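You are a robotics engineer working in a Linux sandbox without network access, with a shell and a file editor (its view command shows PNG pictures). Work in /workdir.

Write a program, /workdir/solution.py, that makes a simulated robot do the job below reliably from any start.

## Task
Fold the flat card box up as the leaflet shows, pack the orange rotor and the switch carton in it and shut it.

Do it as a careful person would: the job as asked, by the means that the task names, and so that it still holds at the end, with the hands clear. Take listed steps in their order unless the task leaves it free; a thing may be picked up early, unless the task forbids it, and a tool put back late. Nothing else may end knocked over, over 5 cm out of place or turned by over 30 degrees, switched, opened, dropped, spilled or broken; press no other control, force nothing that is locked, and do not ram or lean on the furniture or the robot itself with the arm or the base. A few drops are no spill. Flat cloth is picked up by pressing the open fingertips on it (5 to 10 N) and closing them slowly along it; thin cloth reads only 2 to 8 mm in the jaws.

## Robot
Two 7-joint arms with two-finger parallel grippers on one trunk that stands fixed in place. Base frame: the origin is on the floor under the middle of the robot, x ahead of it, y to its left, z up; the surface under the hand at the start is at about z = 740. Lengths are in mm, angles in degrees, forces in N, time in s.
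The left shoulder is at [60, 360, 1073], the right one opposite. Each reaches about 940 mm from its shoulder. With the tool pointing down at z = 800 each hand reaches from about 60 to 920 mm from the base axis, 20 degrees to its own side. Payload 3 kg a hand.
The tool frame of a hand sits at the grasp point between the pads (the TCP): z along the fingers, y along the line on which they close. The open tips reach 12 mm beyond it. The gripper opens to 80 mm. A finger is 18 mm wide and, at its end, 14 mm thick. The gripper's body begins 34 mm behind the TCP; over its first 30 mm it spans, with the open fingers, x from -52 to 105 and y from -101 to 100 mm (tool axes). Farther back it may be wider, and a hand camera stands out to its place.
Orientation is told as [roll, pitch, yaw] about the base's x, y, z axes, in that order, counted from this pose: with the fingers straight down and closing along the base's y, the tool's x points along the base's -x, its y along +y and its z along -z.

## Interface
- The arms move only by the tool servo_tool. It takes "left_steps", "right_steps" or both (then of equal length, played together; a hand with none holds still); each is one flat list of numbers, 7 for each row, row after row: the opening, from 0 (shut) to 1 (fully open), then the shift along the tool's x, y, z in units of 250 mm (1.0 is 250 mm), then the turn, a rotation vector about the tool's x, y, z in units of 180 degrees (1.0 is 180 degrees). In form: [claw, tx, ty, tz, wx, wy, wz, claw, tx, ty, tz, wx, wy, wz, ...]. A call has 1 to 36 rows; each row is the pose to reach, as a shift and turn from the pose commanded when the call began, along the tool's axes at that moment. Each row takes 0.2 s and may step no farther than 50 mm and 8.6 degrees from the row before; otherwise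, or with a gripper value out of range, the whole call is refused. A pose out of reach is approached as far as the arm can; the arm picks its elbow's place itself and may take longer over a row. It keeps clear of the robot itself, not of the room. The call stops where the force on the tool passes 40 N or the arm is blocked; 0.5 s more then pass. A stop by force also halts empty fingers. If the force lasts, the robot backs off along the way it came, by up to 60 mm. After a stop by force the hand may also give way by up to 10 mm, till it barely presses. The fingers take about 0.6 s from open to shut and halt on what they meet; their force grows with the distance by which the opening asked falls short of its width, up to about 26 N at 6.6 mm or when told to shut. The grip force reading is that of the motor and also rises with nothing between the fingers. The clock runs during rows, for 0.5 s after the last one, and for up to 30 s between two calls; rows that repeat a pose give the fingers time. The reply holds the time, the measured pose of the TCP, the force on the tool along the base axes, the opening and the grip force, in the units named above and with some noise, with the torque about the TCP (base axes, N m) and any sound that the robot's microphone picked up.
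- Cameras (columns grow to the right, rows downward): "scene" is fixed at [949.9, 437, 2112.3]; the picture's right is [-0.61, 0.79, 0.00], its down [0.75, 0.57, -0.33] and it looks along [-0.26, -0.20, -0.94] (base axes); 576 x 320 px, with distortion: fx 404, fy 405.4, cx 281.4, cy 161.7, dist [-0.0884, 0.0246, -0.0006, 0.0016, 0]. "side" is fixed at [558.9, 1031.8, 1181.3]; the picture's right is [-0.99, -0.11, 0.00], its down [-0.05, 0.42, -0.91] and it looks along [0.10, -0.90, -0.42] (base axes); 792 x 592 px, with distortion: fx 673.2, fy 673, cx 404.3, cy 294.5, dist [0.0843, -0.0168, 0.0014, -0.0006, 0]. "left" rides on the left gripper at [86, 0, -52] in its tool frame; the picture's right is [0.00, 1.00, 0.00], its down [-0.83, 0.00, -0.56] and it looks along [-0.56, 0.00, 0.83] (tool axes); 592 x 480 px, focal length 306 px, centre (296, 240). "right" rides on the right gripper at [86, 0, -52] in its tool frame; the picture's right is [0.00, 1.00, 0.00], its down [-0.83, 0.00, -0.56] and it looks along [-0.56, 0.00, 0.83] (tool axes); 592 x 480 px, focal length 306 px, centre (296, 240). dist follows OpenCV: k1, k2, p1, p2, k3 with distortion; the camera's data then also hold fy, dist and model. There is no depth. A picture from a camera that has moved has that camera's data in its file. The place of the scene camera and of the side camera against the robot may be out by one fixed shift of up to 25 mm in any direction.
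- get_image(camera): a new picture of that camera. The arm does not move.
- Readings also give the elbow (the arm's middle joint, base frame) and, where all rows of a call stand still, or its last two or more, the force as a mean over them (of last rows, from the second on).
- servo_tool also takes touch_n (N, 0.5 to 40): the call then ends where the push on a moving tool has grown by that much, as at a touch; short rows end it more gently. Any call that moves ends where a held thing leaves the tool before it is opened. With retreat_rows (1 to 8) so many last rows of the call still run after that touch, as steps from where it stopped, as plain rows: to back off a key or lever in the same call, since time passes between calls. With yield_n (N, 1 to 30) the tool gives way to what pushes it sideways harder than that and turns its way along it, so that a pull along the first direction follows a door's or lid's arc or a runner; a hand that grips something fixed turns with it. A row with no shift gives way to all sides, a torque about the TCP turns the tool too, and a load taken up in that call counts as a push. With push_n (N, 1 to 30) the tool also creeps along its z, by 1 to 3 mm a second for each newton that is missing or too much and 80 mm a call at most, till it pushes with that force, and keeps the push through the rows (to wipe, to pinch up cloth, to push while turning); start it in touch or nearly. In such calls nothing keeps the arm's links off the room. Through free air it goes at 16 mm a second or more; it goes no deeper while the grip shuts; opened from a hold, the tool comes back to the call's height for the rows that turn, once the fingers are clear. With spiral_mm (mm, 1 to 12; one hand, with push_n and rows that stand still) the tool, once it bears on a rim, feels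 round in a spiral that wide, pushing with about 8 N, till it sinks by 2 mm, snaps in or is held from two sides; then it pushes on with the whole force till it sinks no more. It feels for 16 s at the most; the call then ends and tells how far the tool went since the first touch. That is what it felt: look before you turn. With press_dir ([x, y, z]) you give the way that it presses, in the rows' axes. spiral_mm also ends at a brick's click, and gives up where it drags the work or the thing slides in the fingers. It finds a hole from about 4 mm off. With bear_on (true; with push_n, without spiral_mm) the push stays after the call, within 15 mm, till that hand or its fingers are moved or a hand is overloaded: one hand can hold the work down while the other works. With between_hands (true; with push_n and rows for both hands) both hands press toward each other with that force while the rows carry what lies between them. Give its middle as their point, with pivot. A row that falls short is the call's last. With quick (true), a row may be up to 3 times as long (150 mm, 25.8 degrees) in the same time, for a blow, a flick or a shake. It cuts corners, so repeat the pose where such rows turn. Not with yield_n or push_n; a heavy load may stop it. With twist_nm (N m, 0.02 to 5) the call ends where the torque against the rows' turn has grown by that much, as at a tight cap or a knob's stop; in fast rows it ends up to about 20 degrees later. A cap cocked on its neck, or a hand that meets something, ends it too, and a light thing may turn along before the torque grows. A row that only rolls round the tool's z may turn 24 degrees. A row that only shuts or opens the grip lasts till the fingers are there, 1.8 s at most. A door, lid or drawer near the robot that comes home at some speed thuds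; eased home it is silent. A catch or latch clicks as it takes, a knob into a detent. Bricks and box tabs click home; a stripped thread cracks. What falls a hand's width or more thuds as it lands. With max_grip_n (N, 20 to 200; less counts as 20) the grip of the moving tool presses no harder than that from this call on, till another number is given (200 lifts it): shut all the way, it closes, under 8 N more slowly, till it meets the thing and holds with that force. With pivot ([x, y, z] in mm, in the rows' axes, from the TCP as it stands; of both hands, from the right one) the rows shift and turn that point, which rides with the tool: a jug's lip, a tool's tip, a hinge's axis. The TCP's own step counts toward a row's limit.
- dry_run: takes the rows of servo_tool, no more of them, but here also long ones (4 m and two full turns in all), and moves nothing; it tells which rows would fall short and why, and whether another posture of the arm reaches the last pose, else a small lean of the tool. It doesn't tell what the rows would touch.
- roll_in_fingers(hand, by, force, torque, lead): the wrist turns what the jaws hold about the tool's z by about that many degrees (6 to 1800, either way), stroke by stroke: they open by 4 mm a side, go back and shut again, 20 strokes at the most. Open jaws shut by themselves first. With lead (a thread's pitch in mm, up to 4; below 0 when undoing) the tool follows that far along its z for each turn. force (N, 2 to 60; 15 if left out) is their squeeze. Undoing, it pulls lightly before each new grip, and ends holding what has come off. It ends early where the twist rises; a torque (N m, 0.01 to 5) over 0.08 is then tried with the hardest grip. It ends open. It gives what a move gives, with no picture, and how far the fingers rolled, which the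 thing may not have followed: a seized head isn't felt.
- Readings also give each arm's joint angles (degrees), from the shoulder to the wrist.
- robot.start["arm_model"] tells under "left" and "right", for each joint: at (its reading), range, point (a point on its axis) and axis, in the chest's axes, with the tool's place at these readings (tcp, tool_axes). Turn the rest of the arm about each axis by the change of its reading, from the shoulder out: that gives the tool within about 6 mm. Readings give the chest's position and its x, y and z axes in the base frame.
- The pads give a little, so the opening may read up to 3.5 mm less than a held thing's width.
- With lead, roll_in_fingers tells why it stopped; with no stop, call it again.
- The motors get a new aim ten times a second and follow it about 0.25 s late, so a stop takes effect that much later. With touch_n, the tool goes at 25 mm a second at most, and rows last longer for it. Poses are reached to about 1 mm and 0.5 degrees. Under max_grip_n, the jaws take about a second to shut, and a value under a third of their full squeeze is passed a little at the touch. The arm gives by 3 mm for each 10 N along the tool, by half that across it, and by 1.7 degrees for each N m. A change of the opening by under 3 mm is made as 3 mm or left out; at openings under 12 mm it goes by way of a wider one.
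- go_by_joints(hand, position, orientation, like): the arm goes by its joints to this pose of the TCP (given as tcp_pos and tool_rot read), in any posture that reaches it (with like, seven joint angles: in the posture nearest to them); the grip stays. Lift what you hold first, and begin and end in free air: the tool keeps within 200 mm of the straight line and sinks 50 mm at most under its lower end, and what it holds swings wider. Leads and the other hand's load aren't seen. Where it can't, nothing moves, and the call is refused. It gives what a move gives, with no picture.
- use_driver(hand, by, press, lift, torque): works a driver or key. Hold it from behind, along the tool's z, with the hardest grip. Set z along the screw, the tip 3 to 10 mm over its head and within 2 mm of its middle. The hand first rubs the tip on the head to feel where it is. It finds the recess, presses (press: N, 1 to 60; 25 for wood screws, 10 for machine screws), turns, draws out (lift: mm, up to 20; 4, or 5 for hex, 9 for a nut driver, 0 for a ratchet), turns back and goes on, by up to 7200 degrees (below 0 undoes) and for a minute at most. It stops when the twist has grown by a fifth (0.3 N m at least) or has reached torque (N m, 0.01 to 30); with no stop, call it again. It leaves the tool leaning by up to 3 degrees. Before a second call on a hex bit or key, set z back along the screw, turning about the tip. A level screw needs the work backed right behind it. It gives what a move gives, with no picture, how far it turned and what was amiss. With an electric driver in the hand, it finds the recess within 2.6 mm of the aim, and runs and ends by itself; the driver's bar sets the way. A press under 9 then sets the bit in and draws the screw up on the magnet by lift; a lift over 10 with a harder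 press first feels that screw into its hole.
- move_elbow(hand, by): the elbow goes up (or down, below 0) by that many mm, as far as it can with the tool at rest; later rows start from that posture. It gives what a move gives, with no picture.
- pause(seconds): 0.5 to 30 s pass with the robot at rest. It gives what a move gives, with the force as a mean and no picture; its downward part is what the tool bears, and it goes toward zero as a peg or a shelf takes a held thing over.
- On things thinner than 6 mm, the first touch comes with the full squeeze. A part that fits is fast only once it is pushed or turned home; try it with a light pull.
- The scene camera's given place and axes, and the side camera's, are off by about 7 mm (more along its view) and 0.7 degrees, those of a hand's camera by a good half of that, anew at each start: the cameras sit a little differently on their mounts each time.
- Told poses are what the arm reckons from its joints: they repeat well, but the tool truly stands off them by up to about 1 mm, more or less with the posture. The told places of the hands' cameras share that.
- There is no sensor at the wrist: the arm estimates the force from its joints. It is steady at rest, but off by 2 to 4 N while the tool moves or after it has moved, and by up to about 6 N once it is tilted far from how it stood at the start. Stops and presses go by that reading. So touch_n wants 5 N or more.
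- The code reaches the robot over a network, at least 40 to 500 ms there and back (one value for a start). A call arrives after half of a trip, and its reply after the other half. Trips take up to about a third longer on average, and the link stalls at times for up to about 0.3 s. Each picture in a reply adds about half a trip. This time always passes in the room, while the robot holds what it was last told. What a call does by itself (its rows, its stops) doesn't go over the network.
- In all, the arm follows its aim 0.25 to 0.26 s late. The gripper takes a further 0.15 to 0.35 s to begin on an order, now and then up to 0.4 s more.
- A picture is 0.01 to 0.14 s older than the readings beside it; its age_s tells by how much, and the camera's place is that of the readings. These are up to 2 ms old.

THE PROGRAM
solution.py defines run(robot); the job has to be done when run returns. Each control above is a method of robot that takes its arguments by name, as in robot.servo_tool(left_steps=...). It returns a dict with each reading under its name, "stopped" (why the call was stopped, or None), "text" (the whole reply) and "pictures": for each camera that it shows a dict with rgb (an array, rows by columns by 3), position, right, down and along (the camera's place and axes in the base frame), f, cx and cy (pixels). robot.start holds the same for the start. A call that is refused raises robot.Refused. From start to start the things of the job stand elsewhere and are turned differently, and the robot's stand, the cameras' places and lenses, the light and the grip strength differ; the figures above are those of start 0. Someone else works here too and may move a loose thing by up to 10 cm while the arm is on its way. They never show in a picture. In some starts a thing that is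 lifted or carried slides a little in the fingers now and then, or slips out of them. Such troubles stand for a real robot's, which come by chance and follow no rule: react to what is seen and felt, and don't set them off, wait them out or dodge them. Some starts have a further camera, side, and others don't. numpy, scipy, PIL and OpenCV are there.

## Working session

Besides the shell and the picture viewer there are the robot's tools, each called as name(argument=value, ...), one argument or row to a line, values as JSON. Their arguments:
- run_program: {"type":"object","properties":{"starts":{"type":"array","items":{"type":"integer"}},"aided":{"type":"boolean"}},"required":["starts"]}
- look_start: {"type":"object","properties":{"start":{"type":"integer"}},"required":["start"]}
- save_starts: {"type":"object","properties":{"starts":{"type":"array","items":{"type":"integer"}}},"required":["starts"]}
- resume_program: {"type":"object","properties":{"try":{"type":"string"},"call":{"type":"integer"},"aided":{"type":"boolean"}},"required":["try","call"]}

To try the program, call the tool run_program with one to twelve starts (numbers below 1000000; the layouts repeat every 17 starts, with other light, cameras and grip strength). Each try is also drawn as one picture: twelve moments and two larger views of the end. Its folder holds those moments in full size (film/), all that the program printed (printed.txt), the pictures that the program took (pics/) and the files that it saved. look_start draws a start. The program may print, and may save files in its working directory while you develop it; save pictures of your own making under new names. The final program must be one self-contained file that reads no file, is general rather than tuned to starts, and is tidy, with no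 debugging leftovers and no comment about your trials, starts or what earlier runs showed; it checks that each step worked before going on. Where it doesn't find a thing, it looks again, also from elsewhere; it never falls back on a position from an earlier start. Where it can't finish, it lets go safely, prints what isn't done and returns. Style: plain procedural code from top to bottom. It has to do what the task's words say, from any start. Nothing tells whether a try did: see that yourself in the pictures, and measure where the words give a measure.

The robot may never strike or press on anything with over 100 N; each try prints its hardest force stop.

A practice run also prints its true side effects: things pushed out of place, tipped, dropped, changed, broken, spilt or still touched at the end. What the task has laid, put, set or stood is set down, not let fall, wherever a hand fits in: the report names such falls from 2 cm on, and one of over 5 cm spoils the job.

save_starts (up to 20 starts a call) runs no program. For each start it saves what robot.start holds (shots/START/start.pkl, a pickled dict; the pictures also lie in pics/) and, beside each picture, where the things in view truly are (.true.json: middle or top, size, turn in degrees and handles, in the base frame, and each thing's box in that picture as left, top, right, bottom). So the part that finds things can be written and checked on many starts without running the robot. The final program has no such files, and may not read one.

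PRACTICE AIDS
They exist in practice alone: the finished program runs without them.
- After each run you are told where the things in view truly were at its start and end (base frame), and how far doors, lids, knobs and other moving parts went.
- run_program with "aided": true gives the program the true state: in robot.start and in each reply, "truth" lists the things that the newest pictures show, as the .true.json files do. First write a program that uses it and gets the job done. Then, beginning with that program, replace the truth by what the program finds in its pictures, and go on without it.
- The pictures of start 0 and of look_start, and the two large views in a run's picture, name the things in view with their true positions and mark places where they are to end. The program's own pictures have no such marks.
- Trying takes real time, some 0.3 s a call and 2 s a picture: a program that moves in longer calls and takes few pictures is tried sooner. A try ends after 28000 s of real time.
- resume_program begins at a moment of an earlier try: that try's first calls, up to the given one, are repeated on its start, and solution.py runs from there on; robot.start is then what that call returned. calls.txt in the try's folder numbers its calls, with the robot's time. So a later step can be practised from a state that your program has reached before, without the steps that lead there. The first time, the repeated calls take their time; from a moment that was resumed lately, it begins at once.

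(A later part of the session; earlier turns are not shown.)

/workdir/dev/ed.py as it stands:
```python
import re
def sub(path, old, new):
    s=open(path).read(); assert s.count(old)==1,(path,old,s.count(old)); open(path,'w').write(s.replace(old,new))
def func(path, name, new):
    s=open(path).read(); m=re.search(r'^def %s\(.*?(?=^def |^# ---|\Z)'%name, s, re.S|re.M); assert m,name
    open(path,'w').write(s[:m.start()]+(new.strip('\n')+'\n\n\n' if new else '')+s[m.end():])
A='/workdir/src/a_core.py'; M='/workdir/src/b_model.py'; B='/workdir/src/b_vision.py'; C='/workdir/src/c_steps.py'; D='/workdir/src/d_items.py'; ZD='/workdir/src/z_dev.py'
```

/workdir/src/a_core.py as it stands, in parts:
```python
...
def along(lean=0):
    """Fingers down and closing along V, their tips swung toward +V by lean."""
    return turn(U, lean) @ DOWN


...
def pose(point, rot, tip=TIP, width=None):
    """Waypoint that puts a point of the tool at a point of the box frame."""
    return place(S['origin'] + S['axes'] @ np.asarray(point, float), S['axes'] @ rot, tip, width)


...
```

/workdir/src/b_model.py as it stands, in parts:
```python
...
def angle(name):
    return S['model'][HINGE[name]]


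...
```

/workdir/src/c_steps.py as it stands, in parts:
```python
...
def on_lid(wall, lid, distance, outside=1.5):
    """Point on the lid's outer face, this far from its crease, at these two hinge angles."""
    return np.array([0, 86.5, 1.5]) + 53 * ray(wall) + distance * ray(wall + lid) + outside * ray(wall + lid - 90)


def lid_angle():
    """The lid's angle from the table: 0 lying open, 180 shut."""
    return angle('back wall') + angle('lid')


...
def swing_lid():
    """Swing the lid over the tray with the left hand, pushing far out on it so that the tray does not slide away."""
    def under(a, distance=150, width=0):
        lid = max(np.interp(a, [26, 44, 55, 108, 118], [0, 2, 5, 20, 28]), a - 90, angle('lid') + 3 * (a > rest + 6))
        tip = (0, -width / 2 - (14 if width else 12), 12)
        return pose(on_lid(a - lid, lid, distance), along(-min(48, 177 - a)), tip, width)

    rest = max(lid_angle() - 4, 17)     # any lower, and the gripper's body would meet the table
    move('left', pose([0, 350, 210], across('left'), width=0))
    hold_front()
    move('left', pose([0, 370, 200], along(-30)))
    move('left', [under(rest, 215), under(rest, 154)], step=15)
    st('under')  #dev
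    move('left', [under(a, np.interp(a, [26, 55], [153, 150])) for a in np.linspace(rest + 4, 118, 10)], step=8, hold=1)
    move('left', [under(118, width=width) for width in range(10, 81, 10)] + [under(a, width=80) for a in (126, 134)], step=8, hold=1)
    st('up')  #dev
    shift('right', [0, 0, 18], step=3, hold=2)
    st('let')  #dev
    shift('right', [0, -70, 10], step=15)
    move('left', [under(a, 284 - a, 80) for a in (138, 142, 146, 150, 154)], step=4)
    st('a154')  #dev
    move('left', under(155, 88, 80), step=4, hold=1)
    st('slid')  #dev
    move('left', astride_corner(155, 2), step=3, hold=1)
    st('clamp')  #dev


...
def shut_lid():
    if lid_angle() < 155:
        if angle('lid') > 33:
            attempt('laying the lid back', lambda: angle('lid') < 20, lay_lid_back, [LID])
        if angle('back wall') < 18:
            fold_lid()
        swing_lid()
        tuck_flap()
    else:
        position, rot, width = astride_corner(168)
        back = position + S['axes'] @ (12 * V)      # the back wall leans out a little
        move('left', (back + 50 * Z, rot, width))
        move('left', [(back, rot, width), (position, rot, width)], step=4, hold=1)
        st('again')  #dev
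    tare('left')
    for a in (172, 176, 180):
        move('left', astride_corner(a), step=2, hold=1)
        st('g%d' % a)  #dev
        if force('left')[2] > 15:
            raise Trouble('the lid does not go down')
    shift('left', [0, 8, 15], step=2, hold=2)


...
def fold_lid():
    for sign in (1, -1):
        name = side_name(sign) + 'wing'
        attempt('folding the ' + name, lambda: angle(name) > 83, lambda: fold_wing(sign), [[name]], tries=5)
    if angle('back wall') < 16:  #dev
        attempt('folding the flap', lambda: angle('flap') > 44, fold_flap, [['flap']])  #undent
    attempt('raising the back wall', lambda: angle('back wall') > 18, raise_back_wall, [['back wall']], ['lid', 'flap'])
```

resume_program(
  try="094_start62",
  call=411,
  aided=true,
)

```text
start 62: the program ran to its end; ended at 858 s after 69 calls; force stops 0; side effects: none; picture: runs/096_start62/film.png
truly, at the start (base frame, mm): flat card box middle [568.0, 65.0, 741.0], turned -2.0 degrees; orange rotor middle [636.0, -211.0, 749.0], turned -89.0 degrees; flat card box inside top [568.0, 67.0, 743.0], turned -2.0 degrees; switch carton middle [497.0, -232.0, 749.0], turned -21.0 degrees; flat card box back wall middle [572.0, 178.0, 741.0], turned to -0.0 degrees (shut 90.0, open 0.0); flat card box left back ear middle [454.0, 182.0, 741.0], turned to 0.0 degrees (shut 90.0, open 0.0); flat card box left side middle [449.0, 70.0, 741.0], turned to 0.0 degrees (shut 90.0, open 0.0); flat card box lid middle [576.0, 286.0, 741.0], turned to 0.0 degrees (shut 90.0, open 0.0); flat card box right back ear middle [690.0, 173.0, 741.0], turned to 0.0 degrees (shut 90.0, open 0.0); flat card box left lid wing middle [469.0, 294.0, 741.0], turned to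 0.0 degrees (shut 90.0, open 0.0); flat card box right side middle [686.0, 60.0, 741.0], turned to 0.0 degrees (shut 90.0, open 0.0); flat card box front wall middle [563.0, -48.0, 741.0], turned to -0.0 degrees (shut 90.0, open 0.0); flat card box left front ear middle [445.0, -43.0, 741.0], turned to -0.0 degrees (shut 90.0, open 0.0); flat card box right lid wing middle [684.0, 285.0, 741.0], turned to 0.0 degrees (shut 90.0, open 0.0); flat card box inner wall middle [561.0, -108.0, 741.0], turned to -0.0 degrees (shut 90.0, open 0.0); flat card box wall top middle [562.0, -78.0, 741.0], turned to -0.0 degrees (shut 90.0, open 0.0)
truly, at the end (base frame, mm): flat card box middle [463.0, 175.0, 741.0], turned -1.0 degrees; orange rotor middle [498.0, 208.0, 752.0], turned -46.0 degrees; flat card box inside top [463.0, 177.0, 743.0], turned -1.0 degrees; switch carton middle [421.0, 159.0, 752.0], turned 89.0 degrees; flat card box lid flap middle [470.0, 483.0, 805.0], turned to 45.6 degrees (shut 90.0, open 0.0); flat card box wall top middle [461.0, 92.0, 795.0], turned to 88.5 degrees (shut 90.0, open 0.0); flat card box lid middle [468.0, 394.0, 764.0], turned to 12.9 degrees (shut 90.0, open 0.0); flat card box front wall middle [461.0, 88.0, 768.0], turned to 89.5 degrees (shut 90.0, open 0.0); flat card box left lid wing middle [381.0, 394.0, 785.0], turned to 88.4 degrees (shut 90.0, open 0.0); flat card box inner wall middle [461.0, 95.0, 769.0], turned to 90.7 degrees (shut 90.0, open 0.0); flat card box right lid wing middle [556.0, 389.0, 785.0], turned to 88.9 degrees (shut 90.0, open 0.0); flat card box right front ear middle [523.0, 90.0, 768.0], turned to 89.6 degrees (shut 90.0, open 0.0); flat card box left front ear middle [398.0, 93.0, 768.0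], turned to 89.6 degrees (shut 90.0, open 0.0); flat card box right side middle [555.0, 173.0, 768.0], turned to 89.1 degrees (shut 90.0, open 0.0); flat card box left side middle [371.0, 177.0, 768.0], turned to 89.1 degrees (shut 90.0, open 0.0); flat card box back wall middle [466.0, 288.0, 742.0], turned to 2.1 degrees (shut 90.0, open 0.0)
truly, parts that move: flat card box back wall turns from 90 (shut) to 0 (open) degrees: -0 at the start, -0 to 50.1 on the way, 2.1 at the end; flat card box left back ear turns from 90 (shut) to 0 (open) degrees: 0 at the start, 0 to 88.5 on the way, 88.4 at the end; flat card box left side turns from 90 (shut) to 0 (open) degrees: 0 at the start, 0 to 89.2 on the way, 89.1 at the end; flat card box lid turns from 90 (shut) to 0 (open) degrees: 0 at the start, 0 to 43.8 on the way, 12.9 at the end; flat card box right back ear turns from 90 (shut) to 0 (open) degrees: 0 at the start, 0 to 87 on the way, 86.7 at the end; flat card box left lid wing turns from 90 (shut) to 0 (open) degrees: 0 at the start, 0 to 88.4 on the way, 88.4 at the end; flat card box right side turns from 90 (shut) to 0 (open) degrees: 0 at the start, 0 to 89.2 on the way, 89.1 at the end; flat card box front wall turns from 90 (shut) to 0 (open) degrees: -0 at the start, -0 to 90.5 on the way, 89.5 at the end
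Not done: raising the back wall, and all that follows it.
```

```bash
cd /workdir && t=$(ls runs | tail -1); echo $t; dev/R $t 1 90 300 | grep -v '^home' | sed -E 's/R [-0-9. ]+F ([-0-9 ]+) /R(\1) /; s/#[0-9]+ //; s/ w[0-9]+ / /g; s/gap[0-9]+ [a-z0-9-]+ //; s/Ns=.* iw=[0-9/]+ //' | cut -c1-110 | tail -n +5 | head -36
```

```text
096_start62
== layinlidback box 461 159 -1.2 e -0.7 -0.5 0.1 lid=8/7 flap=45/47 Nw=88/88 Fw=88/89 
anchor R(0 -3 20) | 1 1 y-1 NF=90 FF=90
pinch L 0 309 23.9 F 1 -3 0 R(1 1 19) | 1 4 y-1 t1 lid=4 flap=65
lifted L 0 110 236.6 F -1 1 -2 R(0 -5 20) | 1 5 y-1 t6 fw=90 lid=31 flap=27
free R(3 3 19) | 1 5 y-1 t2 fw=89 lid=14 flap=46
== raisibackwall box 461 161 -1.2 e -0.8 -1.5 0.1 bw=6/5 lid=13/14 
anchor R(1 -2 20) | 1 1 y-1 
pinch L 0 308 23.4 F 2 -5 0 R(2 2 19) | 1 5 y-1 t2 lid=3 flap=65
lifted L 0 110 236.3 F 2 2 0 R(2 -4 20) | 1 7 y-1 t8 lid=33 flap=25
free R(2 1 18) | 1 8 y-1 t6 lid=17 flap=45
== raisibackwall box 462 169 -1.1 e -0.9 -1.2 -0.2 
anchor R(2 -1 21) | 1 1 y-1 
pinch L 0 307 23.6 F 1 -7 0 R(3 2 21) | 1 5 y-1 t3 lid=3 flap=65
lifted L 0 110 236.3 F -1 1 -1 R(1 -5 20) | 1 7 y-1 t8 lid=34 flap=25
free R(4 0 19) | 1 7 y-1 t6 lid=16 flap=46
== raisibackwall box 462 174 -1.5 e -0.5 -1.0 -0.2 bw=1/2 
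```

```bash
cd /workdir && cat > /tmp/e.py <<'EOF'
exec(open('/workdir/dev/ed.py').read())
sub(C,"    rest = max(lid_angle() - 4, 17)     # any lower, and the gripper's body would meet the table\n","    rest = lid_angle() - 4\n")
sub(C,"        return pose(on_lid(a - lid, lid, distance), along(-min(48, 177 - a)), tip, width)\n","""        _, v, z = on_lid(a - lid, lid, distance)
        return pose([0, v, max(z, 52)], along(-min(48, 177 - a)), tip, width)   # any lower, and the gripper's body meets the table
""")
sub(C,"        if angle('back wall') < 18:\n","        if lid_angle() < 17:\n")
sub(C,"lambda: angle('back wall') > 18,","lambda: lid_angle() > 17,")
EOF
python3 /tmp/e.py; ./mk vision 094_start62:411
```

```text
(no output)
```

resume_program(
  try="094_start62",
  call=411,
  aided=true,
)

```text
start 62: the program ran to its end; ended at 897 s after 85 calls; force stops 2, the hardest at 48 N; side effects: none; picture: runs/097_start62/film.png
truly, at the start (base frame, mm): flat card box middle [568.0, 65.0, 741.0], turned -2.0 degrees; orange rotor middle [636.0, -211.0, 749.0], turned -89.0 degrees; flat card box inside top [568.0, 67.0, 743.0], turned -2.0 degrees; switch carton middle [497.0, -232.0, 749.0], turned -21.0 degrees; flat card box back wall middle [572.0, 178.0, 741.0], turned to -0.0 degrees (shut 90.0, open 0.0); flat card box left back ear middle [454.0, 182.0, 741.0], turned to 0.0 degrees (shut 90.0, open 0.0); flat card box left side middle [449.0, 70.0, 741.0], turned to 0.0 degrees (shut 90.0, open 0.0); flat card box lid middle [576.0, 286.0, 741.0], turned to 0.0 degrees (shut 90.0, open 0.0); flat card box right back ear middle [690.0, 173.0, 741.0], turned to 0.0 degrees (shut 90.0, open 0.0); flat card box left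 lid wing middle [469.0, 294.0, 741.0], turned to 0.0 degrees (shut 90.0, open 0.0); flat card box right side middle [686.0, 60.0, 741.0], turned to 0.0 degrees (shut 90.0, open 0.0); flat card box front wall middle [563.0, -48.0, 741.0], turned to -0.0 degrees (shut 90.0, open 0.0); flat card box left front ear middle [445.0, -43.0, 741.0], turned to -0.0 degrees (shut 90.0, open 0.0); flat card box right lid wing middle [684.0, 285.0, 741.0], turned to 0.0 degrees (shut 90.0, open 0.0); flat card box inner wall middle [561.0, -108.0, 741.0], turned to -0.0 degrees (shut 90.0, open 0.0); flat card box wall top middle [562.0, -78.0, 741.0], turned to -0.0 degrees (shut 90.0, open 0.0)
truly, at the end (base frame, mm): flat card box middle [438.0, 75.0, 741.0], turned -7.0 degrees; orange rotor middle [469.0, 81.0, 752.0], turned -77.0 degrees; flat card box inside top [439.0, 77.0, 743.0], turned -7.0 degrees; switch carton middle [398.0, 72.0, 752.0], turned 83.0 degrees; flat card box lid flap middle [471.0, 353.0, 865.0], turned to 45.5 degrees (shut 90.0, open 0.0); flat card box wall top middle [429.0, -8.0, 795.0], turned to 90.2 degrees (shut 90.0, open 0.0); flat card box inner wall middle [429.0, -4.0, 768.0], turned to 89.0 degrees (shut 90.0, open 0.0); flat card box front wall middle [428.0, -11.0, 768.0], turned to 89.5 degrees (shut 90.0, open 0.0); flat card box left front ear middle [367.0, 0.0, 768.0], turned to 89.6 degrees (shut 90.0, open 0.0); flat card box right front ear middle [491.0, -15.0, 768.0], turned to 89.6 degrees (shut 90.0, open 0.0); flat card box lid middle [463.0, 280.0, 800.0], turned to 16.7 degrees (shut 90.0, open 0.0); flat card box left side middle [347.0, 86.0, 768.0], turned to 89.2 degrees (shut 90.0, open 0.0); flat card box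 left lid wing middle [374.0, 283.0, 819.0], turned to 85.9 degrees (shut 90.0, open 0.0); flat card box right lid wing middle [549.0, 262.0, 819.0], turned to 86.8 degrees (shut 90.0, open 0.0); flat card box right side middle [530.0, 65.0, 768.0], turned to 89.3 degrees (shut 90.0, open 0.0); flat card box left back ear middle [386.0, 166.0, 768.0], turned to 89.4 degrees (shut 90.0, open 0.0)
truly, parts that move: flat card box back wall turns from 90 (shut) to 0 (open) degrees: -0 at the start, -0 to 69.5 on the way, 15.7 at the end; flat card box left back ear turns from 90 (shut) to 0 (open) degrees: 0 at the start, 0 to 99.1 on the way, 89.4 at the end; flat card box left side turns from 90 (shut) to 0 (open) degrees: 0 at the start, 0 to 89.2 on the way, 89.2 at the end; flat card box lid turns from 90 (shut) to 0 (open) degrees: 0 at the start, 0 to 56.8 on the way, 16.7 at the end; flat card box right back ear turns from 90 (shut) to 0 (open) degrees: 0 at the start, 0 to 95.5 on the way, 87 at the end; flat card box left lid wing turns from 90 (shut) to 0 (open) degrees: 0 at the start, 0 to 88.4 on the way, 85.9 at the end; flat card box right side turns from 90 (shut) to 0 (open) degrees: 0 at the start, 0 to 89.3 on the way, 89.3 at the end; flat card box front wall turns from 90 (shut) to 0 (open) degrees: -0 at the start, -0 to 90.5 on the way, 89.5 at the end
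shutting the lid: stopped in row 14 (left hand): the force on the tool passed its limit at 48 N
shutting the lid: stopped in row 6 (left hand): the force on the tool passed its limit at 44 N
shutting the lid: the right hand finds nothing to bear on
Not done: shutting the lid, and all that follows it.
```

```bash
cd /workdir && t=$(ls runs | tail -1); echo $t; dev/R $t 1 90 300 | grep -v '^home' | sed -E 's/R [-0-9. ]+F ([-0-9 ]+) /R(\1) /; s/#[0-9]+ //; s/ w[0-9]+ / /g; s/gap[0-9]+ [a-z0-9-]+ //; s/Ns=.* iw=[0-9/]+ //' | cut -c1-110 | tail -n +10 | head -30
```

```text
097_start62
== raisibackwall box 460 160 -1.4 e -0.8 -1.3 0.0 bw=5/5 lid=14/14 
anchor R(1 -2 19) | 1 2 y-1 
under L 0 300 43.8 F 2 6 2 R(2 -2 19) | 1 2 y-1 lid=20 flap=47
 >> stopped in row 14 (left hand): the force on the tool passed its limit at 48 N 
trouble L 3 40 147.5 F 3 0 3 R(4 -2 4) | 2 -1 y-2 bw=70 lid=56 Nw=87 Fw=88
== shuttlid box 450 154 -8.1 e -0.1 6.6 -0.3 bw=16/14 flap=30/44 
anchor R(1 3 20) | 1 -7 y-8 NB=89 wt=89 iw=90
under L 0 281 77.6 F 1 0 1 R(1 3 19) | 1 -7 y-8 wt=90 iw=89
up L 1 25 129.8 F 1 3 12 R(1 0 0) | 3 -43 y-8 bw=67 lid=57 flap=45
let L 0 24 127.2 F 1 0 5 R(2 0 -1) | 3 -43 y-8 bw=69
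 >> stopped in row 6 (left hand): the force on the tool passed its limit at 44 N 
trouble L 3 22 125.6 F 1 0 2 R(3 0 3) | 3 -51 y-9 NB=94 FB=91 Nw=86 Fw=87
== shuttlid box 446 153 -7.0 e 7.9 77.5 -0.3 bw=35/63 lid=19/17 flap=-1/46 
trouble R(2 -1 2) | 1 -78 y-7 FB=87 bw=16
== shuttlid box 446 151 -7.0 e 8.0 76.2 -0.4 bw=35/16 flap=90/46 
```

```bash
cd /workdir; ls; ls src dev; cat mk; wc -l src/*.py; cat src/extra.py
```

```text
dev
mk
pics
runs
shots
solution.py
src
start0
dev:
D
F
L
R
RR
S
arm.py
b_truth.py
chk.py
ed.py
kin.py
lay.py
lib.py
m.png
m0.png
m1.png
mk
mock.py
mont.py
ortho.py
peek.py
sides
src_bak_081
src_bak_092
steps.py
steps_055.py
summ.py
vis.py

src:
a_core.py
b_model.py
b_vision.py
c_steps.py
d_items.py
extra.py
z_dev.py
#!/usr/bin/env python3
# mk truth|vision [run call]
import sys,glob,re
kind=sys.argv[1]
parts=['a_core','b_model','b_vision','c_steps','d_items']
s='\n'.join(open('/workdir/src/%s.py'%p).read() for p in parts)
if len(sys.argv)>2 and sys.argv[2]=='final':
    s='\n'.join(l[4:].replace('  #undent','') if l.endswith('#undent') else l for l in s.split('\n') if not l.endswith('#dev'))
else:
    s+=open('/workdir/src/z_dev.py').read()
    tab={}
    for arg in sys.argv[2:]:
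        t,c=arg.split(':'); d='/workdir/runs/'+t
        l=[l for l in open(d+'/states.txt') if l.startswith(c+' ')][0]
        clock=[float(x.split()[1]) for x in open(d+'/calls.txt') if x.split()[0]==c][0]
        tab[clock]='(%s, %s)'%(c,l.split(' ',1)[1].strip())
    s+='\nfrom numpy import array\nRESUMES={%s}\n'%', '.join('%s: %s'%kv for kv in tab.items())
    import os
    if os.path.exists('/workdir/src/extra.py'): s+=open('/workdir/src/extra.py').read()
open('/workdir/solution.py','w').write(s)
compile(s,'s','exec')
  273 src/a_core.py
  346 src/b_model.py
  109 src/b_vision.py
  569 src/c_steps.py
  248 src/d_items.py
   14 src/extra.py
   95 src/z_dev.py
 1654 total

_tuck = tuck_flap
TIMES = []
def tuck_flap():
    _tuck()
    move('left', astride_corner(150), step=2, hold=5)
    move('left', (S['aim']['left'][0] + [0, 30, 10], None, None), step=5)
    move('left', (S['aim']['left'][0] + [0, 100, 60], None, None), step=10)
    raise Trouble('test')
def pack(name): pass
_fold_lid = fold_lid
def fold_lid():
    TIMES.append(1)
    if len(TIMES) > 1: _fold_lid()
```

```bash
cd /workdir; cat src/c_steps.py
```

```text
# ---------------------------------------------------------------- steps

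def attempt(what, done, action, chains=(), loose=(), tries=3):
    """Do a step, and do it again until the cameras show that it has worked; see fit_box for chains and loose."""
    for _ in range(tries):
        if done():
            return
        try:
            action()
        except Trouble as trouble:
            print('%s: %s' % (what, trouble))
            log('TROUBLE', what, str(trouble)[:90]); st('trouble')  #dev
            let_go()
        look(chains, loose)
        stage(what)  #dev
    if not done():
        raise GiveUp(what)


def let_go():
    """Take the load off both hands and free what they pinch."""
    go(**{hand: (measured(hand)[0] + 3 * Z, measured(hand)[1], min(80, opening(hand) + 14)) for hand in HANDS}, hold=4)


def hold_down(hand, u, v, lean=20, width=80):
    """Pin the card to the table with both fingertips."""
    move(hand, pose([u, v, 40], across(hand, lean), HEEL, width))
    press(hand, [u, v, 3], across(hand, lean), HEEL, 21)
    st('hold')  #dev


def drag_blank(x, y):
    """Slide the blank under the fingertips to this place and square it to the robot, with both hands if both reach it."""
    spots = {'left': ([0, 240], 40), 'right': ([-45, -170], 24)}
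    if front_bend() > 9 or stretch(pose([-45, -170, 3], across('right', 10))) > 690:
        spots = {'left': ([0, 20], 80)}
        x += 120 * max(0, cos_sin(S['box'][2])[1])
    go(**{'right': place([x, min(y, S['box'][1]) - 200, TABLE + 200], across('right')),
          **{hand: pose([*spot, 70], across(hand, 10), HEEL, width) for hand, (spot, width) in spots.items()}})
    for hand, (spot, _) in spots.items():
        press(hand, [*spot, 3], across(hand, 10), HEEL, 11)
    st('drag0')  #dev
    tips = {hand: S['aim'][hand][0] + S['aim'][hand][1] @ HEEL for hand in spots}
    set_box(x, y, 0)
    ends = {}
    for hand, (spot, _) in spots.items():
        way = [*spot, 0] - in_box(tips[hand]) * [1, 1, 0]
        height = tips[hand][2] - TABLE + 0.6 * way[0] / max(np.linalg.norm(way), 3)
        ends[hand] = pose([*spot, height] + np.clip(0.12 * way, -15, 15), across(hand, 10), HEEL)
    go(**ends, step=7, hold=2)
    st('drag1')  #dev
    go(**{hand: raised(hand, 28) for hand in spots}, step=5)


def blank_lies_at(x, y, slack=1):
    return np.all(np.abs(S['box'] - [x, y, 0]) < slack * np.array([8, 12, 2.5]))


def keep_in_place():
    """Clear the way again, and bring the blank back if it has been pushed well away from where both hands reach it."""
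    clear_items(30)
    attempt('bringing the blank back', lambda: blank_lies_at(*S['work'], 2.5), lambda: drag_blank(*S['work']), tries=4)


def catch_edge(hand, at, outward, grip, step=3.0):
    """Slide a fingertip along the table against a flat panel's edge until it grips it.

    at(d, z) is the waypoint with the finger d outside the edge; returns the last d and z.
    """
    move(hand, at(8, 12), step=20)
    move(hand, at(8, 4), step=4, hold=1)
    sag = S['aim'][hand][0][2] - measured(hand)[0][2]
    move(hand, at(8, sag - 2), step=0.8, hold=1)
    table = sag - 2 + measured(hand)[0][2] - S['aim'][hand][0][2]
    dig = 0.2 if outward @ U < 0 else 0.8     # a tip that slides away from the robot jams if it presses
    d, z = 5.0, float(np.clip(table, -0.7, 1.5)) + sag - dig
    move(hand, at(d, z), step=1.5, hold=1)
    tare(hand)
    st(' table %.1f sag %.1f' % (table, sag))  #dev
    for d in np.arange(2 - step, -13, -step):
        move(hand, at(d, z), step=1.5, hold=1)
        st(' creep d%.0f z%.1f' % (d, z))  #dev
        if force(hand) @ outward > grip and d < -2:
            break
    return d, z


def side_pose(hand, u, z, width=None):
    """The left hand works the far side, the right hand the near one."""
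    sign, rot = SIGN[hand], across(hand, 20)
    return pose([sign * u, sign * 20, z], rot, flank(rot, -sign * U), width)


def lift_side(hand):
    """Start a side's crease: lift its edge by friction while the other hand pins the floor."""
    sign, other = SIGN[hand], HANDS[hand == 'left']
    keep_in_place()
    go(**{other: [pose([-sign * 10, -sign * 45, z], across(other, 20), HEEL, 80) for z in (90, 40)],
          hand: [side_pose(hand, 149, z, 0) for z in (90, 25)]})
    hold_down(other, -sign * 10, -sign * 45)
    d, z = catch_edge(hand, lambda d, z: side_pose(hand, 145 + d, z), sign * U, 8)
    arc = []
    for a in (2, 4, 7, 10, 14, 18, 22, 26, 30, 35, 40, 45, 50, 55, 60, 65):
        c, s = cos_sin(a)
        arc.append(side_pose(hand, 91.5 + 53.5 * c + 1.5 * s + d * np.interp(a, [30, 70], [1, 0.6]),
                             z + 53.5 * s - np.interp(a, [30, 70], [0, 3])))
    move(hand, arc, hold=1)
    st('a65')  #dev
    shift(hand, [sign * 35, 0, 3], step=6)


def crease_sides():
    """Push both sides over toward each other, well past upright, since they spring back."""
    def both(u, z, width=None):
        return {hand: side_pose(hand, u, z, width) for hand in HANDS}

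    def arc(angles):
        points = []
        for a in angles:
            c, s = cos_sin(a)
            u, z = (53.5 * c, 53.5 * s - 10.5) if a <= 90 else (43 * c, 43 * s)
            points.append(both(91.5 + u + 1.5 * s - np.interp(a, [30, 60], [0, 2]), 1.5 + z - 1.5 * c))
        return {hand: [point[hand] for point in points] for hand in HANDS}

    keep_in_place()
    go(**both(152, 90, 0))
    go(**both(152, 17), step=25)
    go(**both(140, 17), step=4)
    go(**arc([*range(35, 121, 5), 124, 128, 132, 136]), hold=12)
    st('q136')  #dev
    go(**arc(range(130, 89, -8)))
    go(**both(125, 46), step=8)


def ear_name(end, sign):
    return side_name(sign) + end + ' ear'


def fold_ear(end, sign):
    """Swing an ear inward, then pinch it flat against its side so that it stays square."""
    hand, flat = 'right' if end == 'front' else 'left', angle(ear_name(end, sign)) < 45
    squeeze = 16 if end == 'front' and flat else 11
    sag = 27 * cos_sin(angle(side_name(sign) + 'side'))[0]

    def at(inward, beyond, width=56, z=21):
        return pose([sign * (91.5 - inward), SIGN[hand] * (83 + beyond), z], across(hand), width=width)

    keep_in_place()
    if end == 'front':
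        hold_down('left', 0, 165)
    else:
        hold_down('right', 0, -165, lean=8)
    if flat:
        move(hand, at(-sag, 46, 80, 90))
        move(hand, [at(-sag, 46, 80), at(4, 46)], step=20, hold=1)
        move(hand, [at(35 + 46 * cos_sin(a)[1], 46 * cos_sin(a)[0]) for a in range(-20, 101, 10)], hold=1)
        st('swung')  #dev
        move(hand, [at(77, 66), at(7, 66)], step=20)
    else:
        move(hand, at(7, 66, z=90))
        move(hand, at(7, 66), step=25)
    move(hand, [at(7, 30), at(12, 10), at(10, -10), at(4, -22)], step=8, hold=1)
    move(hand, at(12, -28, 40), hold=2)
    move(hand, at(squeeze / 2 - 1.5, -30, squeeze), hold=4)
    st('pinch')  #dev
    move(hand, at(10, -28, 46), hold=3)
    move(hand, [at(10, -10, 46), at(10, 30, 46)], step=10)


def hold_sides_upright():
    """Press the back ears down and draw them together: that squares the sides and pins the box."""
    def at(z, width):
        return pose([0, 85, z], across('left', 17), width=width)

    move('left', at(100, 80))
    move('left', at(70, 80), step=20, hold=2)
    tare('left')
    z = 55.0
    move('left', at(z, 80), step=2, hold=1)
    for width in (74, 68, 62, 56, 52):
        z += np.clip((force('left')[2] - 14) / 3.4, -3, 2)
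        move('left', at(z, width), step=1.5, hold=3)
    bear('left', 22)
    st('ears held')  #dev


def behind(v, z, lean=0, width=0):
    """The right hand's leading finger pushes toward the lid with its back at this point."""
    return pose([0, v, z], along(lean), (0, width / 2 + (14 if width else 12), 12), width)


def astride(z, width, v=-88, lean=0):
    """The right hand stands over the front wall, its outer finger's pad on the wall's face."""
    return pose([0, v, z], along(lean), (0, -width / 2, 12), width)


def strip_edge(wall, top, inner):
    """Where (v, z) the free edge of the front strip is at these angles of its three creases."""
    c, s = cos_sin(np.cumsum([wall, top, inner]))
    lengths = [53.1, 6.9, 51.5]
    return np.array([-86.5 - c @ lengths - 1.5 * s[2], 1.5 + s @ lengths - 1.5 * c[2]])


def pin_floor():
    """Hold the floor down between the sides, or it would rise with the front strip."""
    keep_in_place()
    go(left=pose([0, 15, 110], across('left', 12), HEEL, 40), right=behind(-206, 110))
    hold_down('left', 0, 15, 12, 40)


def curl_front():
    """Turn the front strip's edge up by friction, until it stays far enough off the table to get under it."""
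    def at(a, push):
        c, s = cos_sin(a / 2)
        return behind(*strip_edge(0, a - min(a / 2, 14), min(a / 2, 14)) + (push * c, z - push * s), -2)

    pin_floor()
    d, z = catch_edge('right', lambda d, z: behind(-198 - d, z, -2), -V, 7, step=2)
    move('right', [at(a, -d) for a in (2, 4, 7, 10, 14, 18, 22, 26, 30, 35, 40, 45, 50, 55)], hold=1)
    st('c55')  #dev
    move('right', [at(a, -d * (a - 20) / 30) for a in range(50, 19, -6)])
    move('right', behind(-210, 20), hold=1)
    st('rest')  #dev


def lift_front(first, last, width):
    """Get under the edge of the front strip and push the wall up along its arc, from one angle to the other."""
    def at(a, push):
        load = min(a, 8 + 0.43 * a, 28)
        v, z = strip_edge(a, 17 + 0.6 * load, 0.5 * load)
        c, s = cos_sin(a + 17 + 1.1 * load)
        return behind(v + push + min(4, 12 * c / s), max(z - 12, 9), 18, width)

    move('right', at(first, -14), step=15)
    move('right', at(first, 2), step=4, hold=1)
    st('l0')  #dev
    move('right', [at(a, 3) for a in np.linspace(first + 2, last, 24)], hold=2)
    st('l%d' % last)  #dev


def loosen_front():
    """Crease the front wall with the floor pinned, so that it comes up easily when only the ears are held."""
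    pin_floor()
    lift_front(0, 70, 0)
    shift('right', [0, -100, -10], step=10)


def roll_front_over():
    """Lift the strip with open jaws and roll its inner wall over the ears."""
    def over(a, radius, lean):
        return behind(*(np.array([0, -85.5, 54.6]) + radius * ray(a) + 1.5 * ray(a + 90))[1:], lean, 42)

    lift_front(18, 85, 42)
    bear('left', 22)
    move('right', [over(45, 43, 22), over(25, 45, 26)], step=5, hold=1)
    st('psi25')  #dev


def gather_front():
    """Bring a front wall that was rolled over before, and has sprung back, between the jaws."""
    move('right', astride(100, 80, -145, 30))
    move('right', astride(30, 80, -140, 30), step=15)
    move('right', [astride(1.5 + 45 * cos_sin(a)[1], 80, -88 - 45 * cos_sin(a)[0], 30) for a in range(40, 91, 10)], step=8, hold=1)
    st('arc')  #dev
    move('right', [astride(46, width, -88, 44) for width in np.repeat([80, 70, 60, 50, 42], 2)], hold=1)
    st('over')  #dev
    move('right', astride(46, 42, -89, 26), step=3, hold=1)
    st('gathered')  #dev


def close_double_wall():
    """Slide down astride the double wall and draw its inner wall in; the left hand leaves once the ears are caught."""
    bear('left', 18)
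    move('right', [astride(46, 42, -89, 20), astride(43, 42, -88, 14), astride(37, 42, -87.5, 8)], step=3, hold=1)
    if opening('right') > 48:
        raise Trouble('the inner wall does not turn down')
    shift('left', [0, 0, 2], hold=1)    # the inner wall needs the sides to give a little
    st('eased')  #dev
    for z, width, lean in ((30, 38, 4), (24, 30, 0), (15, 27, 0)):
        move('right', astride(z, width, -87, lean), step=3, hold=2)
        st('B z%d w%d' % (z, width))  #dev
    shift('left', [0, 0, 30], step=4)
    shift('left', [0, 60, 30])
    for z, width in ((14, 22), (14, 17), (13, 13)):
        move('right', astride(z, width, -87), step=3, hold=3)
        st('B z%d w%d' % (z, width))  #dev


def lock_tabs():
    """Squeeze the double wall flat and press it down under the palm until its tabs click home."""
    def at(z, width):
        move('right', pose([0, -81, z], DOWN, width=width), step=2, hold=4)
        st('z%d w%.1f' % (z, width))  #dev

    for z, width in ((15, 7.5), (19, 6), (15, 8.5), (22, 5), (17, 6), (22, 5), (15, 7.5), (19, 6), (15, 5)):
        if S['clicks'] < 2:
            at(z, 13)
            at(z, width)
        for z, jaws in ((4, width), (0, width), (1, 13), (-1, 13)):
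            if S['clicks'] < 2 and (opening('right') < 12 or z < 4 and measured('right')[0][2] < TABLE + 25):
                at(z, jaws)
    if S['clicks'] >= 2:
        for z, jaws in ((9, opening('right')), (15, 16), (-1, 16)):
            at(z, jaws)
    move('right', pose([0, -81, 16], DOWN), step=4)
    set_jaws('right', 70, hold=4)


def front_bend():
    return sum(map(angle, FRONT))


def fold_front():
    attempt('turning up the front strip', lambda: front_bend() > 9, curl_front, [FRONT], tries=5)
    attempt('creasing the front wall', lambda: strip_edge(*map(angle, FRONT))[1] > 55, loosen_front, [FRONT])
    keep_in_place()
    S['clicks'] = 0
    go(left=pose([0, 85, 110], across('left', 17), width=80), right=behind(-202, 130))
    hold_sides_upright()
    if front_bend() < 100:
        roll_front_over()
    else:
        gather_front()
    close_double_wall()
    lock_tabs()


def front_is_locked():
    """The double wall stands square, and its tabs were heard to click home."""
    return abs(angle('front wall') - 90) < 8 and abs(angle('wall top') + angle('inner wall') - 180) < 25 and S['clicks'] > 0


def fold_over(rot, tip, crease, outward, top, rest):
    """Fold a 45 mm panel of the lid from its rest angle to top, with the left hand's shut fingers."""
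    def at(out, z):
        return pose(np.asarray(crease) + out * outward + z * Z, rot, tip, 0)

    def by_edge(a, push, z):
        c, s = cos_sin(a)
        return at(45 * c + 1.5 * s + push, z + 45 * s)

    def by_face(a):
        c, s = cos_sin(a)
        radius = np.interp(a, [60, 100], [38, 36])
        if a <= 90:
            return at(45 * c + 1.5 * s - np.interp(a, [30, 70, 90], [bite, 2, 0]), max(1, 45 * s - 45 + radius))
        return at(radius * c + 1.5 * s, 1.5 + radius * s - 1.5 * c)

    bite = 4
    move('left', at(49, 62))
    if rest < 8:
        d, z = catch_edge('left', lambda d, z: at(45 + d, z), outward, 10, step=2)
        move('left', [by_edge(a, d, z) for a in (2, 4, 7, 10, 14, 18, 22, 26, 30)], hold=1)
        st('a30')  #dev
        move('left', [by_edge(24, d / 2, z), by_edge(18, 0, z), by_edge(12, 6, z)], hold=1)
        rest, bite = 9, max(4, -d - 3)      # the lid may have slid away under the push
    low = max(1.0, 45 * cos_sin(rest)[1] - 7)
    move('left', [at(50, low + 4), at(49, low)], step=20)
    move('left', by_face(rest), step=3, hold=1)
    move('left', [by_face(a) for a in [*np.arange(rest + 3, min(top, 90), 5), *np.arange(top, 90, -8)[::-1], top]], hold=3)
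    st('top')  #dev
    if top > 90:
        move('left', [by_face(a) for a in np.linspace(top - 10, 80, 6)])
    shift('left', 30 * outward, step=8)
    move('left', [raised('left', 75), pose([0, 350, 130], rot)])


def lid_hold_lean():
    """The least lean with which the right hand reaches the lid over the tray, or None."""
    leans = [lean for lean in range(18, 25, 2) if stretch(pose([0, 162, 3], across('right', lean), HEEL)) < 699]
    return leans[0] if leans else None


def tray_is_in_reach():
    """The right hand reaches the lid, and the near wing overhangs the table's edge."""
    wing = S['origin'] + S['axes'] @ (262 * V)
    return lid_hold_lean() and abs(S['box'][2]) < 6 and -22 < wing[0] - S['work'][0] < 12


def slide_tray():
    """Pull the tray by its front wall to where both hands reach the lid."""
    x, y = S['work']
    reachable = SHOULDER['right'][1] + np.sqrt(770 ** 2 - (x - SHOULDER['right'][0]) ** 2) - 102
    go(left=pose([0, 230, 190], across('left')), right=pose([0, -83, 120], DOWN, width=36))
    move('right', pose([0, -83, 24], DOWN), step=20)
    set_jaws('right', 0, hold=5)
    set_box(x, min(y, reachable), 0)
    move('right', pose([0, -83, 24], DOWN), step=8, hold=2)
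    set_jaws('right', 30)


def hold_lid(rot):
    attempt('sliding the tray within reach', tray_is_in_reach, slide_tray)
    lean = lid_hold_lean()
    go(left=pose([0, 340, 130], rot, width=0), right=pose([0, 162, 130], across('right', lean), HEEL, 50))
    hold_down('right', 0, 162, lean, 50)


def fold_wing(sign):
    rot = across('left', 20)
    hold_lid(rot)
    fold_over(rot, flank(rot, -sign * U), [sign * 87, 270, 0], sign * U, 172, angle(side_name(sign) + 'wing'))


def fold_flap():
    """The flap is creased only a little past square: its spring is what keeps the lid shut."""
    rest = angle('flap')
    hold_lid(across('left', 10))
    if rest < 25:
        move('left', pose([0, 370, 110], across('left')))
        fold_over(DOWN, (0, -12, 12), [0, 302.4, 0], V, 70, rest)
        move('left', pose([0, 370, 110], across('left', 10)))
        rest = 34
    fold_over(across('left', 10), TOE, [0, 302.4, 0], V, 108, rest)


def on_lid(wall, lid, distance, outside=1.5):
    """Point on the lid's outer face, this far from its crease, at these two hinge angles."""
    return np.array([0, 86.5, 1.5]) + 53 * ray(wall) + distance * ray(wall + lid) + outside * ray(wall + lid - 90)


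def lid_angle():
    """The lid's angle from the table: 0 lying open, 180 shut."""
    return angle('back wall') + angle('lid')


def hold_front():
    """Pin the tray by the top of its front wall, leaning clear of the lid."""
    move('right', pose([0, -84, 100], across('right', 45), HEEL, 0))
    press('right', [0, -84, 56], across('right', 45), HEEL, 20)
    st('anchor')  #dev


def raise_back_wall():
    """Pinch the flap and swing the lid up by it, so that the back wall's crease holds it off the table."""
    def at(wall, lid, flap, radius=24, width=0, aside=0):
        a = wall + lid + flap
        return pose(on_lid(wall, lid, 162.9, 0) + radius * ray(a) + aside * ray(a - 90), along(a - 90), width=width)

    move('left', pose([0, 330, 170], across('left'), width=36))
    hold_front()
    move('left', at(0, 0, 70, 110, 36, 4))
    move('left', at(0, 0, 70, 24, 36, 4), step=15)
    move('left', at(0, 0, 70), hold=4)
    st('pinch')  #dev
    move('left', [at(a, min(a / 2, 4), np.interp(a, [0, 40, 78], [70, 45, 36])) for a in [*range(3, 31, 3), *range(33, 79, 5)]], hold=2)
    st('lifted')  #dev
    move('left', [at(a, 0, np.interp(a, [30, 70], [50, 40])) for a in range(70, 29, -8)], hold=1)
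    move('left', at(30, 0, 50, width=36), hold=3)
    move('left', at(30, 0, 50, 80, 36), step=15)
    st('free')  #dev


def astride_corner(a, gap=0):
    """The left hand's open jaws hold the back wall upright and the lid at this angle from the table."""
    lean = 188 - a
    distance = (80 * cos_sin(lean)[0] - 1.5 - gap + 1.5 * cos_sin(a)[1]) / -cos_sin(a)[0]
    return pose(on_lid(90, a - 90, distance), along(-lean), (0, -40, 12), 80)


def swing_lid():
    """Swing the lid over the tray with the left hand, pushing far out on it so that the tray does not slide away."""
    def under(a, distance=150, width=0):
        lid = max(np.interp(a, [26, 44, 55, 108, 118], [0, 2, 5, 20, 28]), a - 90, angle('lid') + 3 * (a > rest + 6))
        tip = (0, -width / 2 - (14 if width else 12), 12)
        _, v, z = on_lid(a - lid, lid, distance)
        return pose([0, v, max(z, 52)], along(-min(48, 177 - a)), tip, width)   # any lower, and the gripper's body meets the table

    rest = lid_angle() - 4
    move('left', pose([0, 350, 210], across('left'), width=0))
    hold_front()
    move('left', pose([0, 370, 200], along(-30)))
    move('left', [under(rest, 215), under(rest, 154)], step=15)
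    st('under')  #dev
    move('left', [under(a, np.interp(a, [26, 55], [153, 150])) for a in np.linspace(rest + 4, 118, 10)], step=8, hold=1)
    move('left', [under(118, width=width) for width in range(10, 81, 10)] + [under(a, width=80) for a in (126, 134)], step=8, hold=1)
    st('up')  #dev
    shift('right', [0, 0, 18], step=3, hold=2)
    st('let')  #dev
    shift('right', [0, -70, 10], step=15)
    move('left', [under(a, 284 - a, 80) for a in (138, 142, 146, 150, 154)], step=4)
    st('a154')  #dev
    move('left', under(155, 88, 80), step=4, hold=1)
    st('slid')  #dev
    move('left', astride_corner(155, 2), step=3, hold=1)
    st('clamp')  #dev


def tuck_flap():
    """Bend the flap in with the right hand while the left one lowers the lid, until the flap is behind the front wall."""
    def on_flap(a, flap, radius, off=0):
        off += 1.5 + 9 * abs(cos_sin(a + flap - 215)[1])
        return pose(on_lid(90, a - 90, 162.9, 0) + radius * ray(a + flap) + off * ray(a + flap - 90), across('right', 35), width=0)

    move('right', [pose([0, -150, 160], across('right', 35)), on_flap(155, 50, 33, 25)], step=20)
    move('right', [on_flap(155, flap, 33) for flap in range(55, 116, 10)], step=3, hold=1)
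    st('f105')  #dev
    for a, flap, radius in ((159, 116, 33), (163, 115, 31), (166, 113, 25), (168, 109, 20)):
        go(left=astride_corner(a), right=on_flap(a, flap, radius), step=2, hold=1)
        st('g%d' % a)  #dev
    shift('right', [0, -15, 4], step=3)
    shift('right', [0, -80, 20])


def lay_lid_back():
    """Draw a lid that has sprung open back onto the table; bent as it is, its wings would land on the back ears."""
    def by_flap(wall, ahead=0, depth=25):
        return pose(on_lid(wall, lid, 162.9, 0) + 45 * ray(wall + lid + 57) - ahead * V - depth * Z, rot, TOE, 0)

    wall, lid, rot = angle('back wall'), angle('lid'), across('left', 10)
    move('left', pose([0, 255, 270], rot, width=0))
    hold_front()
    move('left', [by_flap(wall, 45, -40), by_flap(wall, 45)], step=20)
    move('left', [by_flap(a) for a in np.linspace(wall, 0, 12)], step=10)
    st('drawn')  #dev
    arc = [pose(on_lid(0, a, 150, -1.5), rot, HEEL) for a in np.linspace(lid - 10, 1, 8)]
    move('left', arc, step=8, hold=10)
    st('flat')  #dev
    move('left', arc[::-1] + [by_flap(0, 60, -40)], step=10)
    st('released')  #dev


def shut_lid():
    if lid_angle() < 155:
        if angle('lid') > 33:
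            attempt('laying the lid back', lambda: angle('lid') < 20, lay_lid_back, [LID])
        if lid_angle() < 17:
            fold_lid()
        swing_lid()
        tuck_flap()
    else:
        position, rot, width = astride_corner(168)
        back = position + S['axes'] @ (12 * V)      # the back wall leans out a little
        move('left', (back + 50 * Z, rot, width))
        move('left', [(back, rot, width), (position, rot, width)], step=4, hold=1)
        st('again')  #dev
    tare('left')
    for a in (172, 176, 180):
        move('left', astride_corner(a), step=2, hold=1)
        st('g%d' % a)  #dev
        if force('left')[2] > 15:
            raise Trouble('the lid does not go down')
    shift('left', [0, 8, 15], step=2, hold=2)


def lid_is_shut():
    return abs(angle('back wall') - 90) < 8 and abs(lid_angle() - 180) < 5


def fold_tray():
    for hand in HANDS:
        name = side_name(SIGN[hand]) + 'side'
        attempt('lifting the ' + name, lambda: angle(name) > 18, lambda: lift_side(hand), [[name]], tries=5)
    attempt('creasing the sides', lambda: min(map(angle, SIDES)) > 65, crease_sides, [[name] for name in SIDES])
    for end, sign in itertools.product(('front', 'back'), (1, -1)):
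        name = ear_name(end, sign)
        attempt('folding the ' + name, lambda: angle(name) > 83, lambda: fold_ear(end, sign), [[name]], SIDES)
    attempt('folding and locking the front wall', front_is_locked, fold_front, [FRONT], SIDES + EARS)
    S['model'][[HINGE[name] for name in SIDES + EARS + FRONT]] = 89.5


def fold_lid():
    for sign in (1, -1):
        name = side_name(sign) + 'wing'
        attempt('folding the ' + name, lambda: angle(name) > 83, lambda: fold_wing(sign), [[name]], tries=5)
    if angle('back wall') < 16:  #dev
        attempt('folding the flap', lambda: angle('flap') > 44, fold_flap, [['flap']])  #undent
    attempt('raising the back wall', lambda: lid_angle() > 17, raise_back_wall, [['back wall']], ['lid', 'flap'])
```

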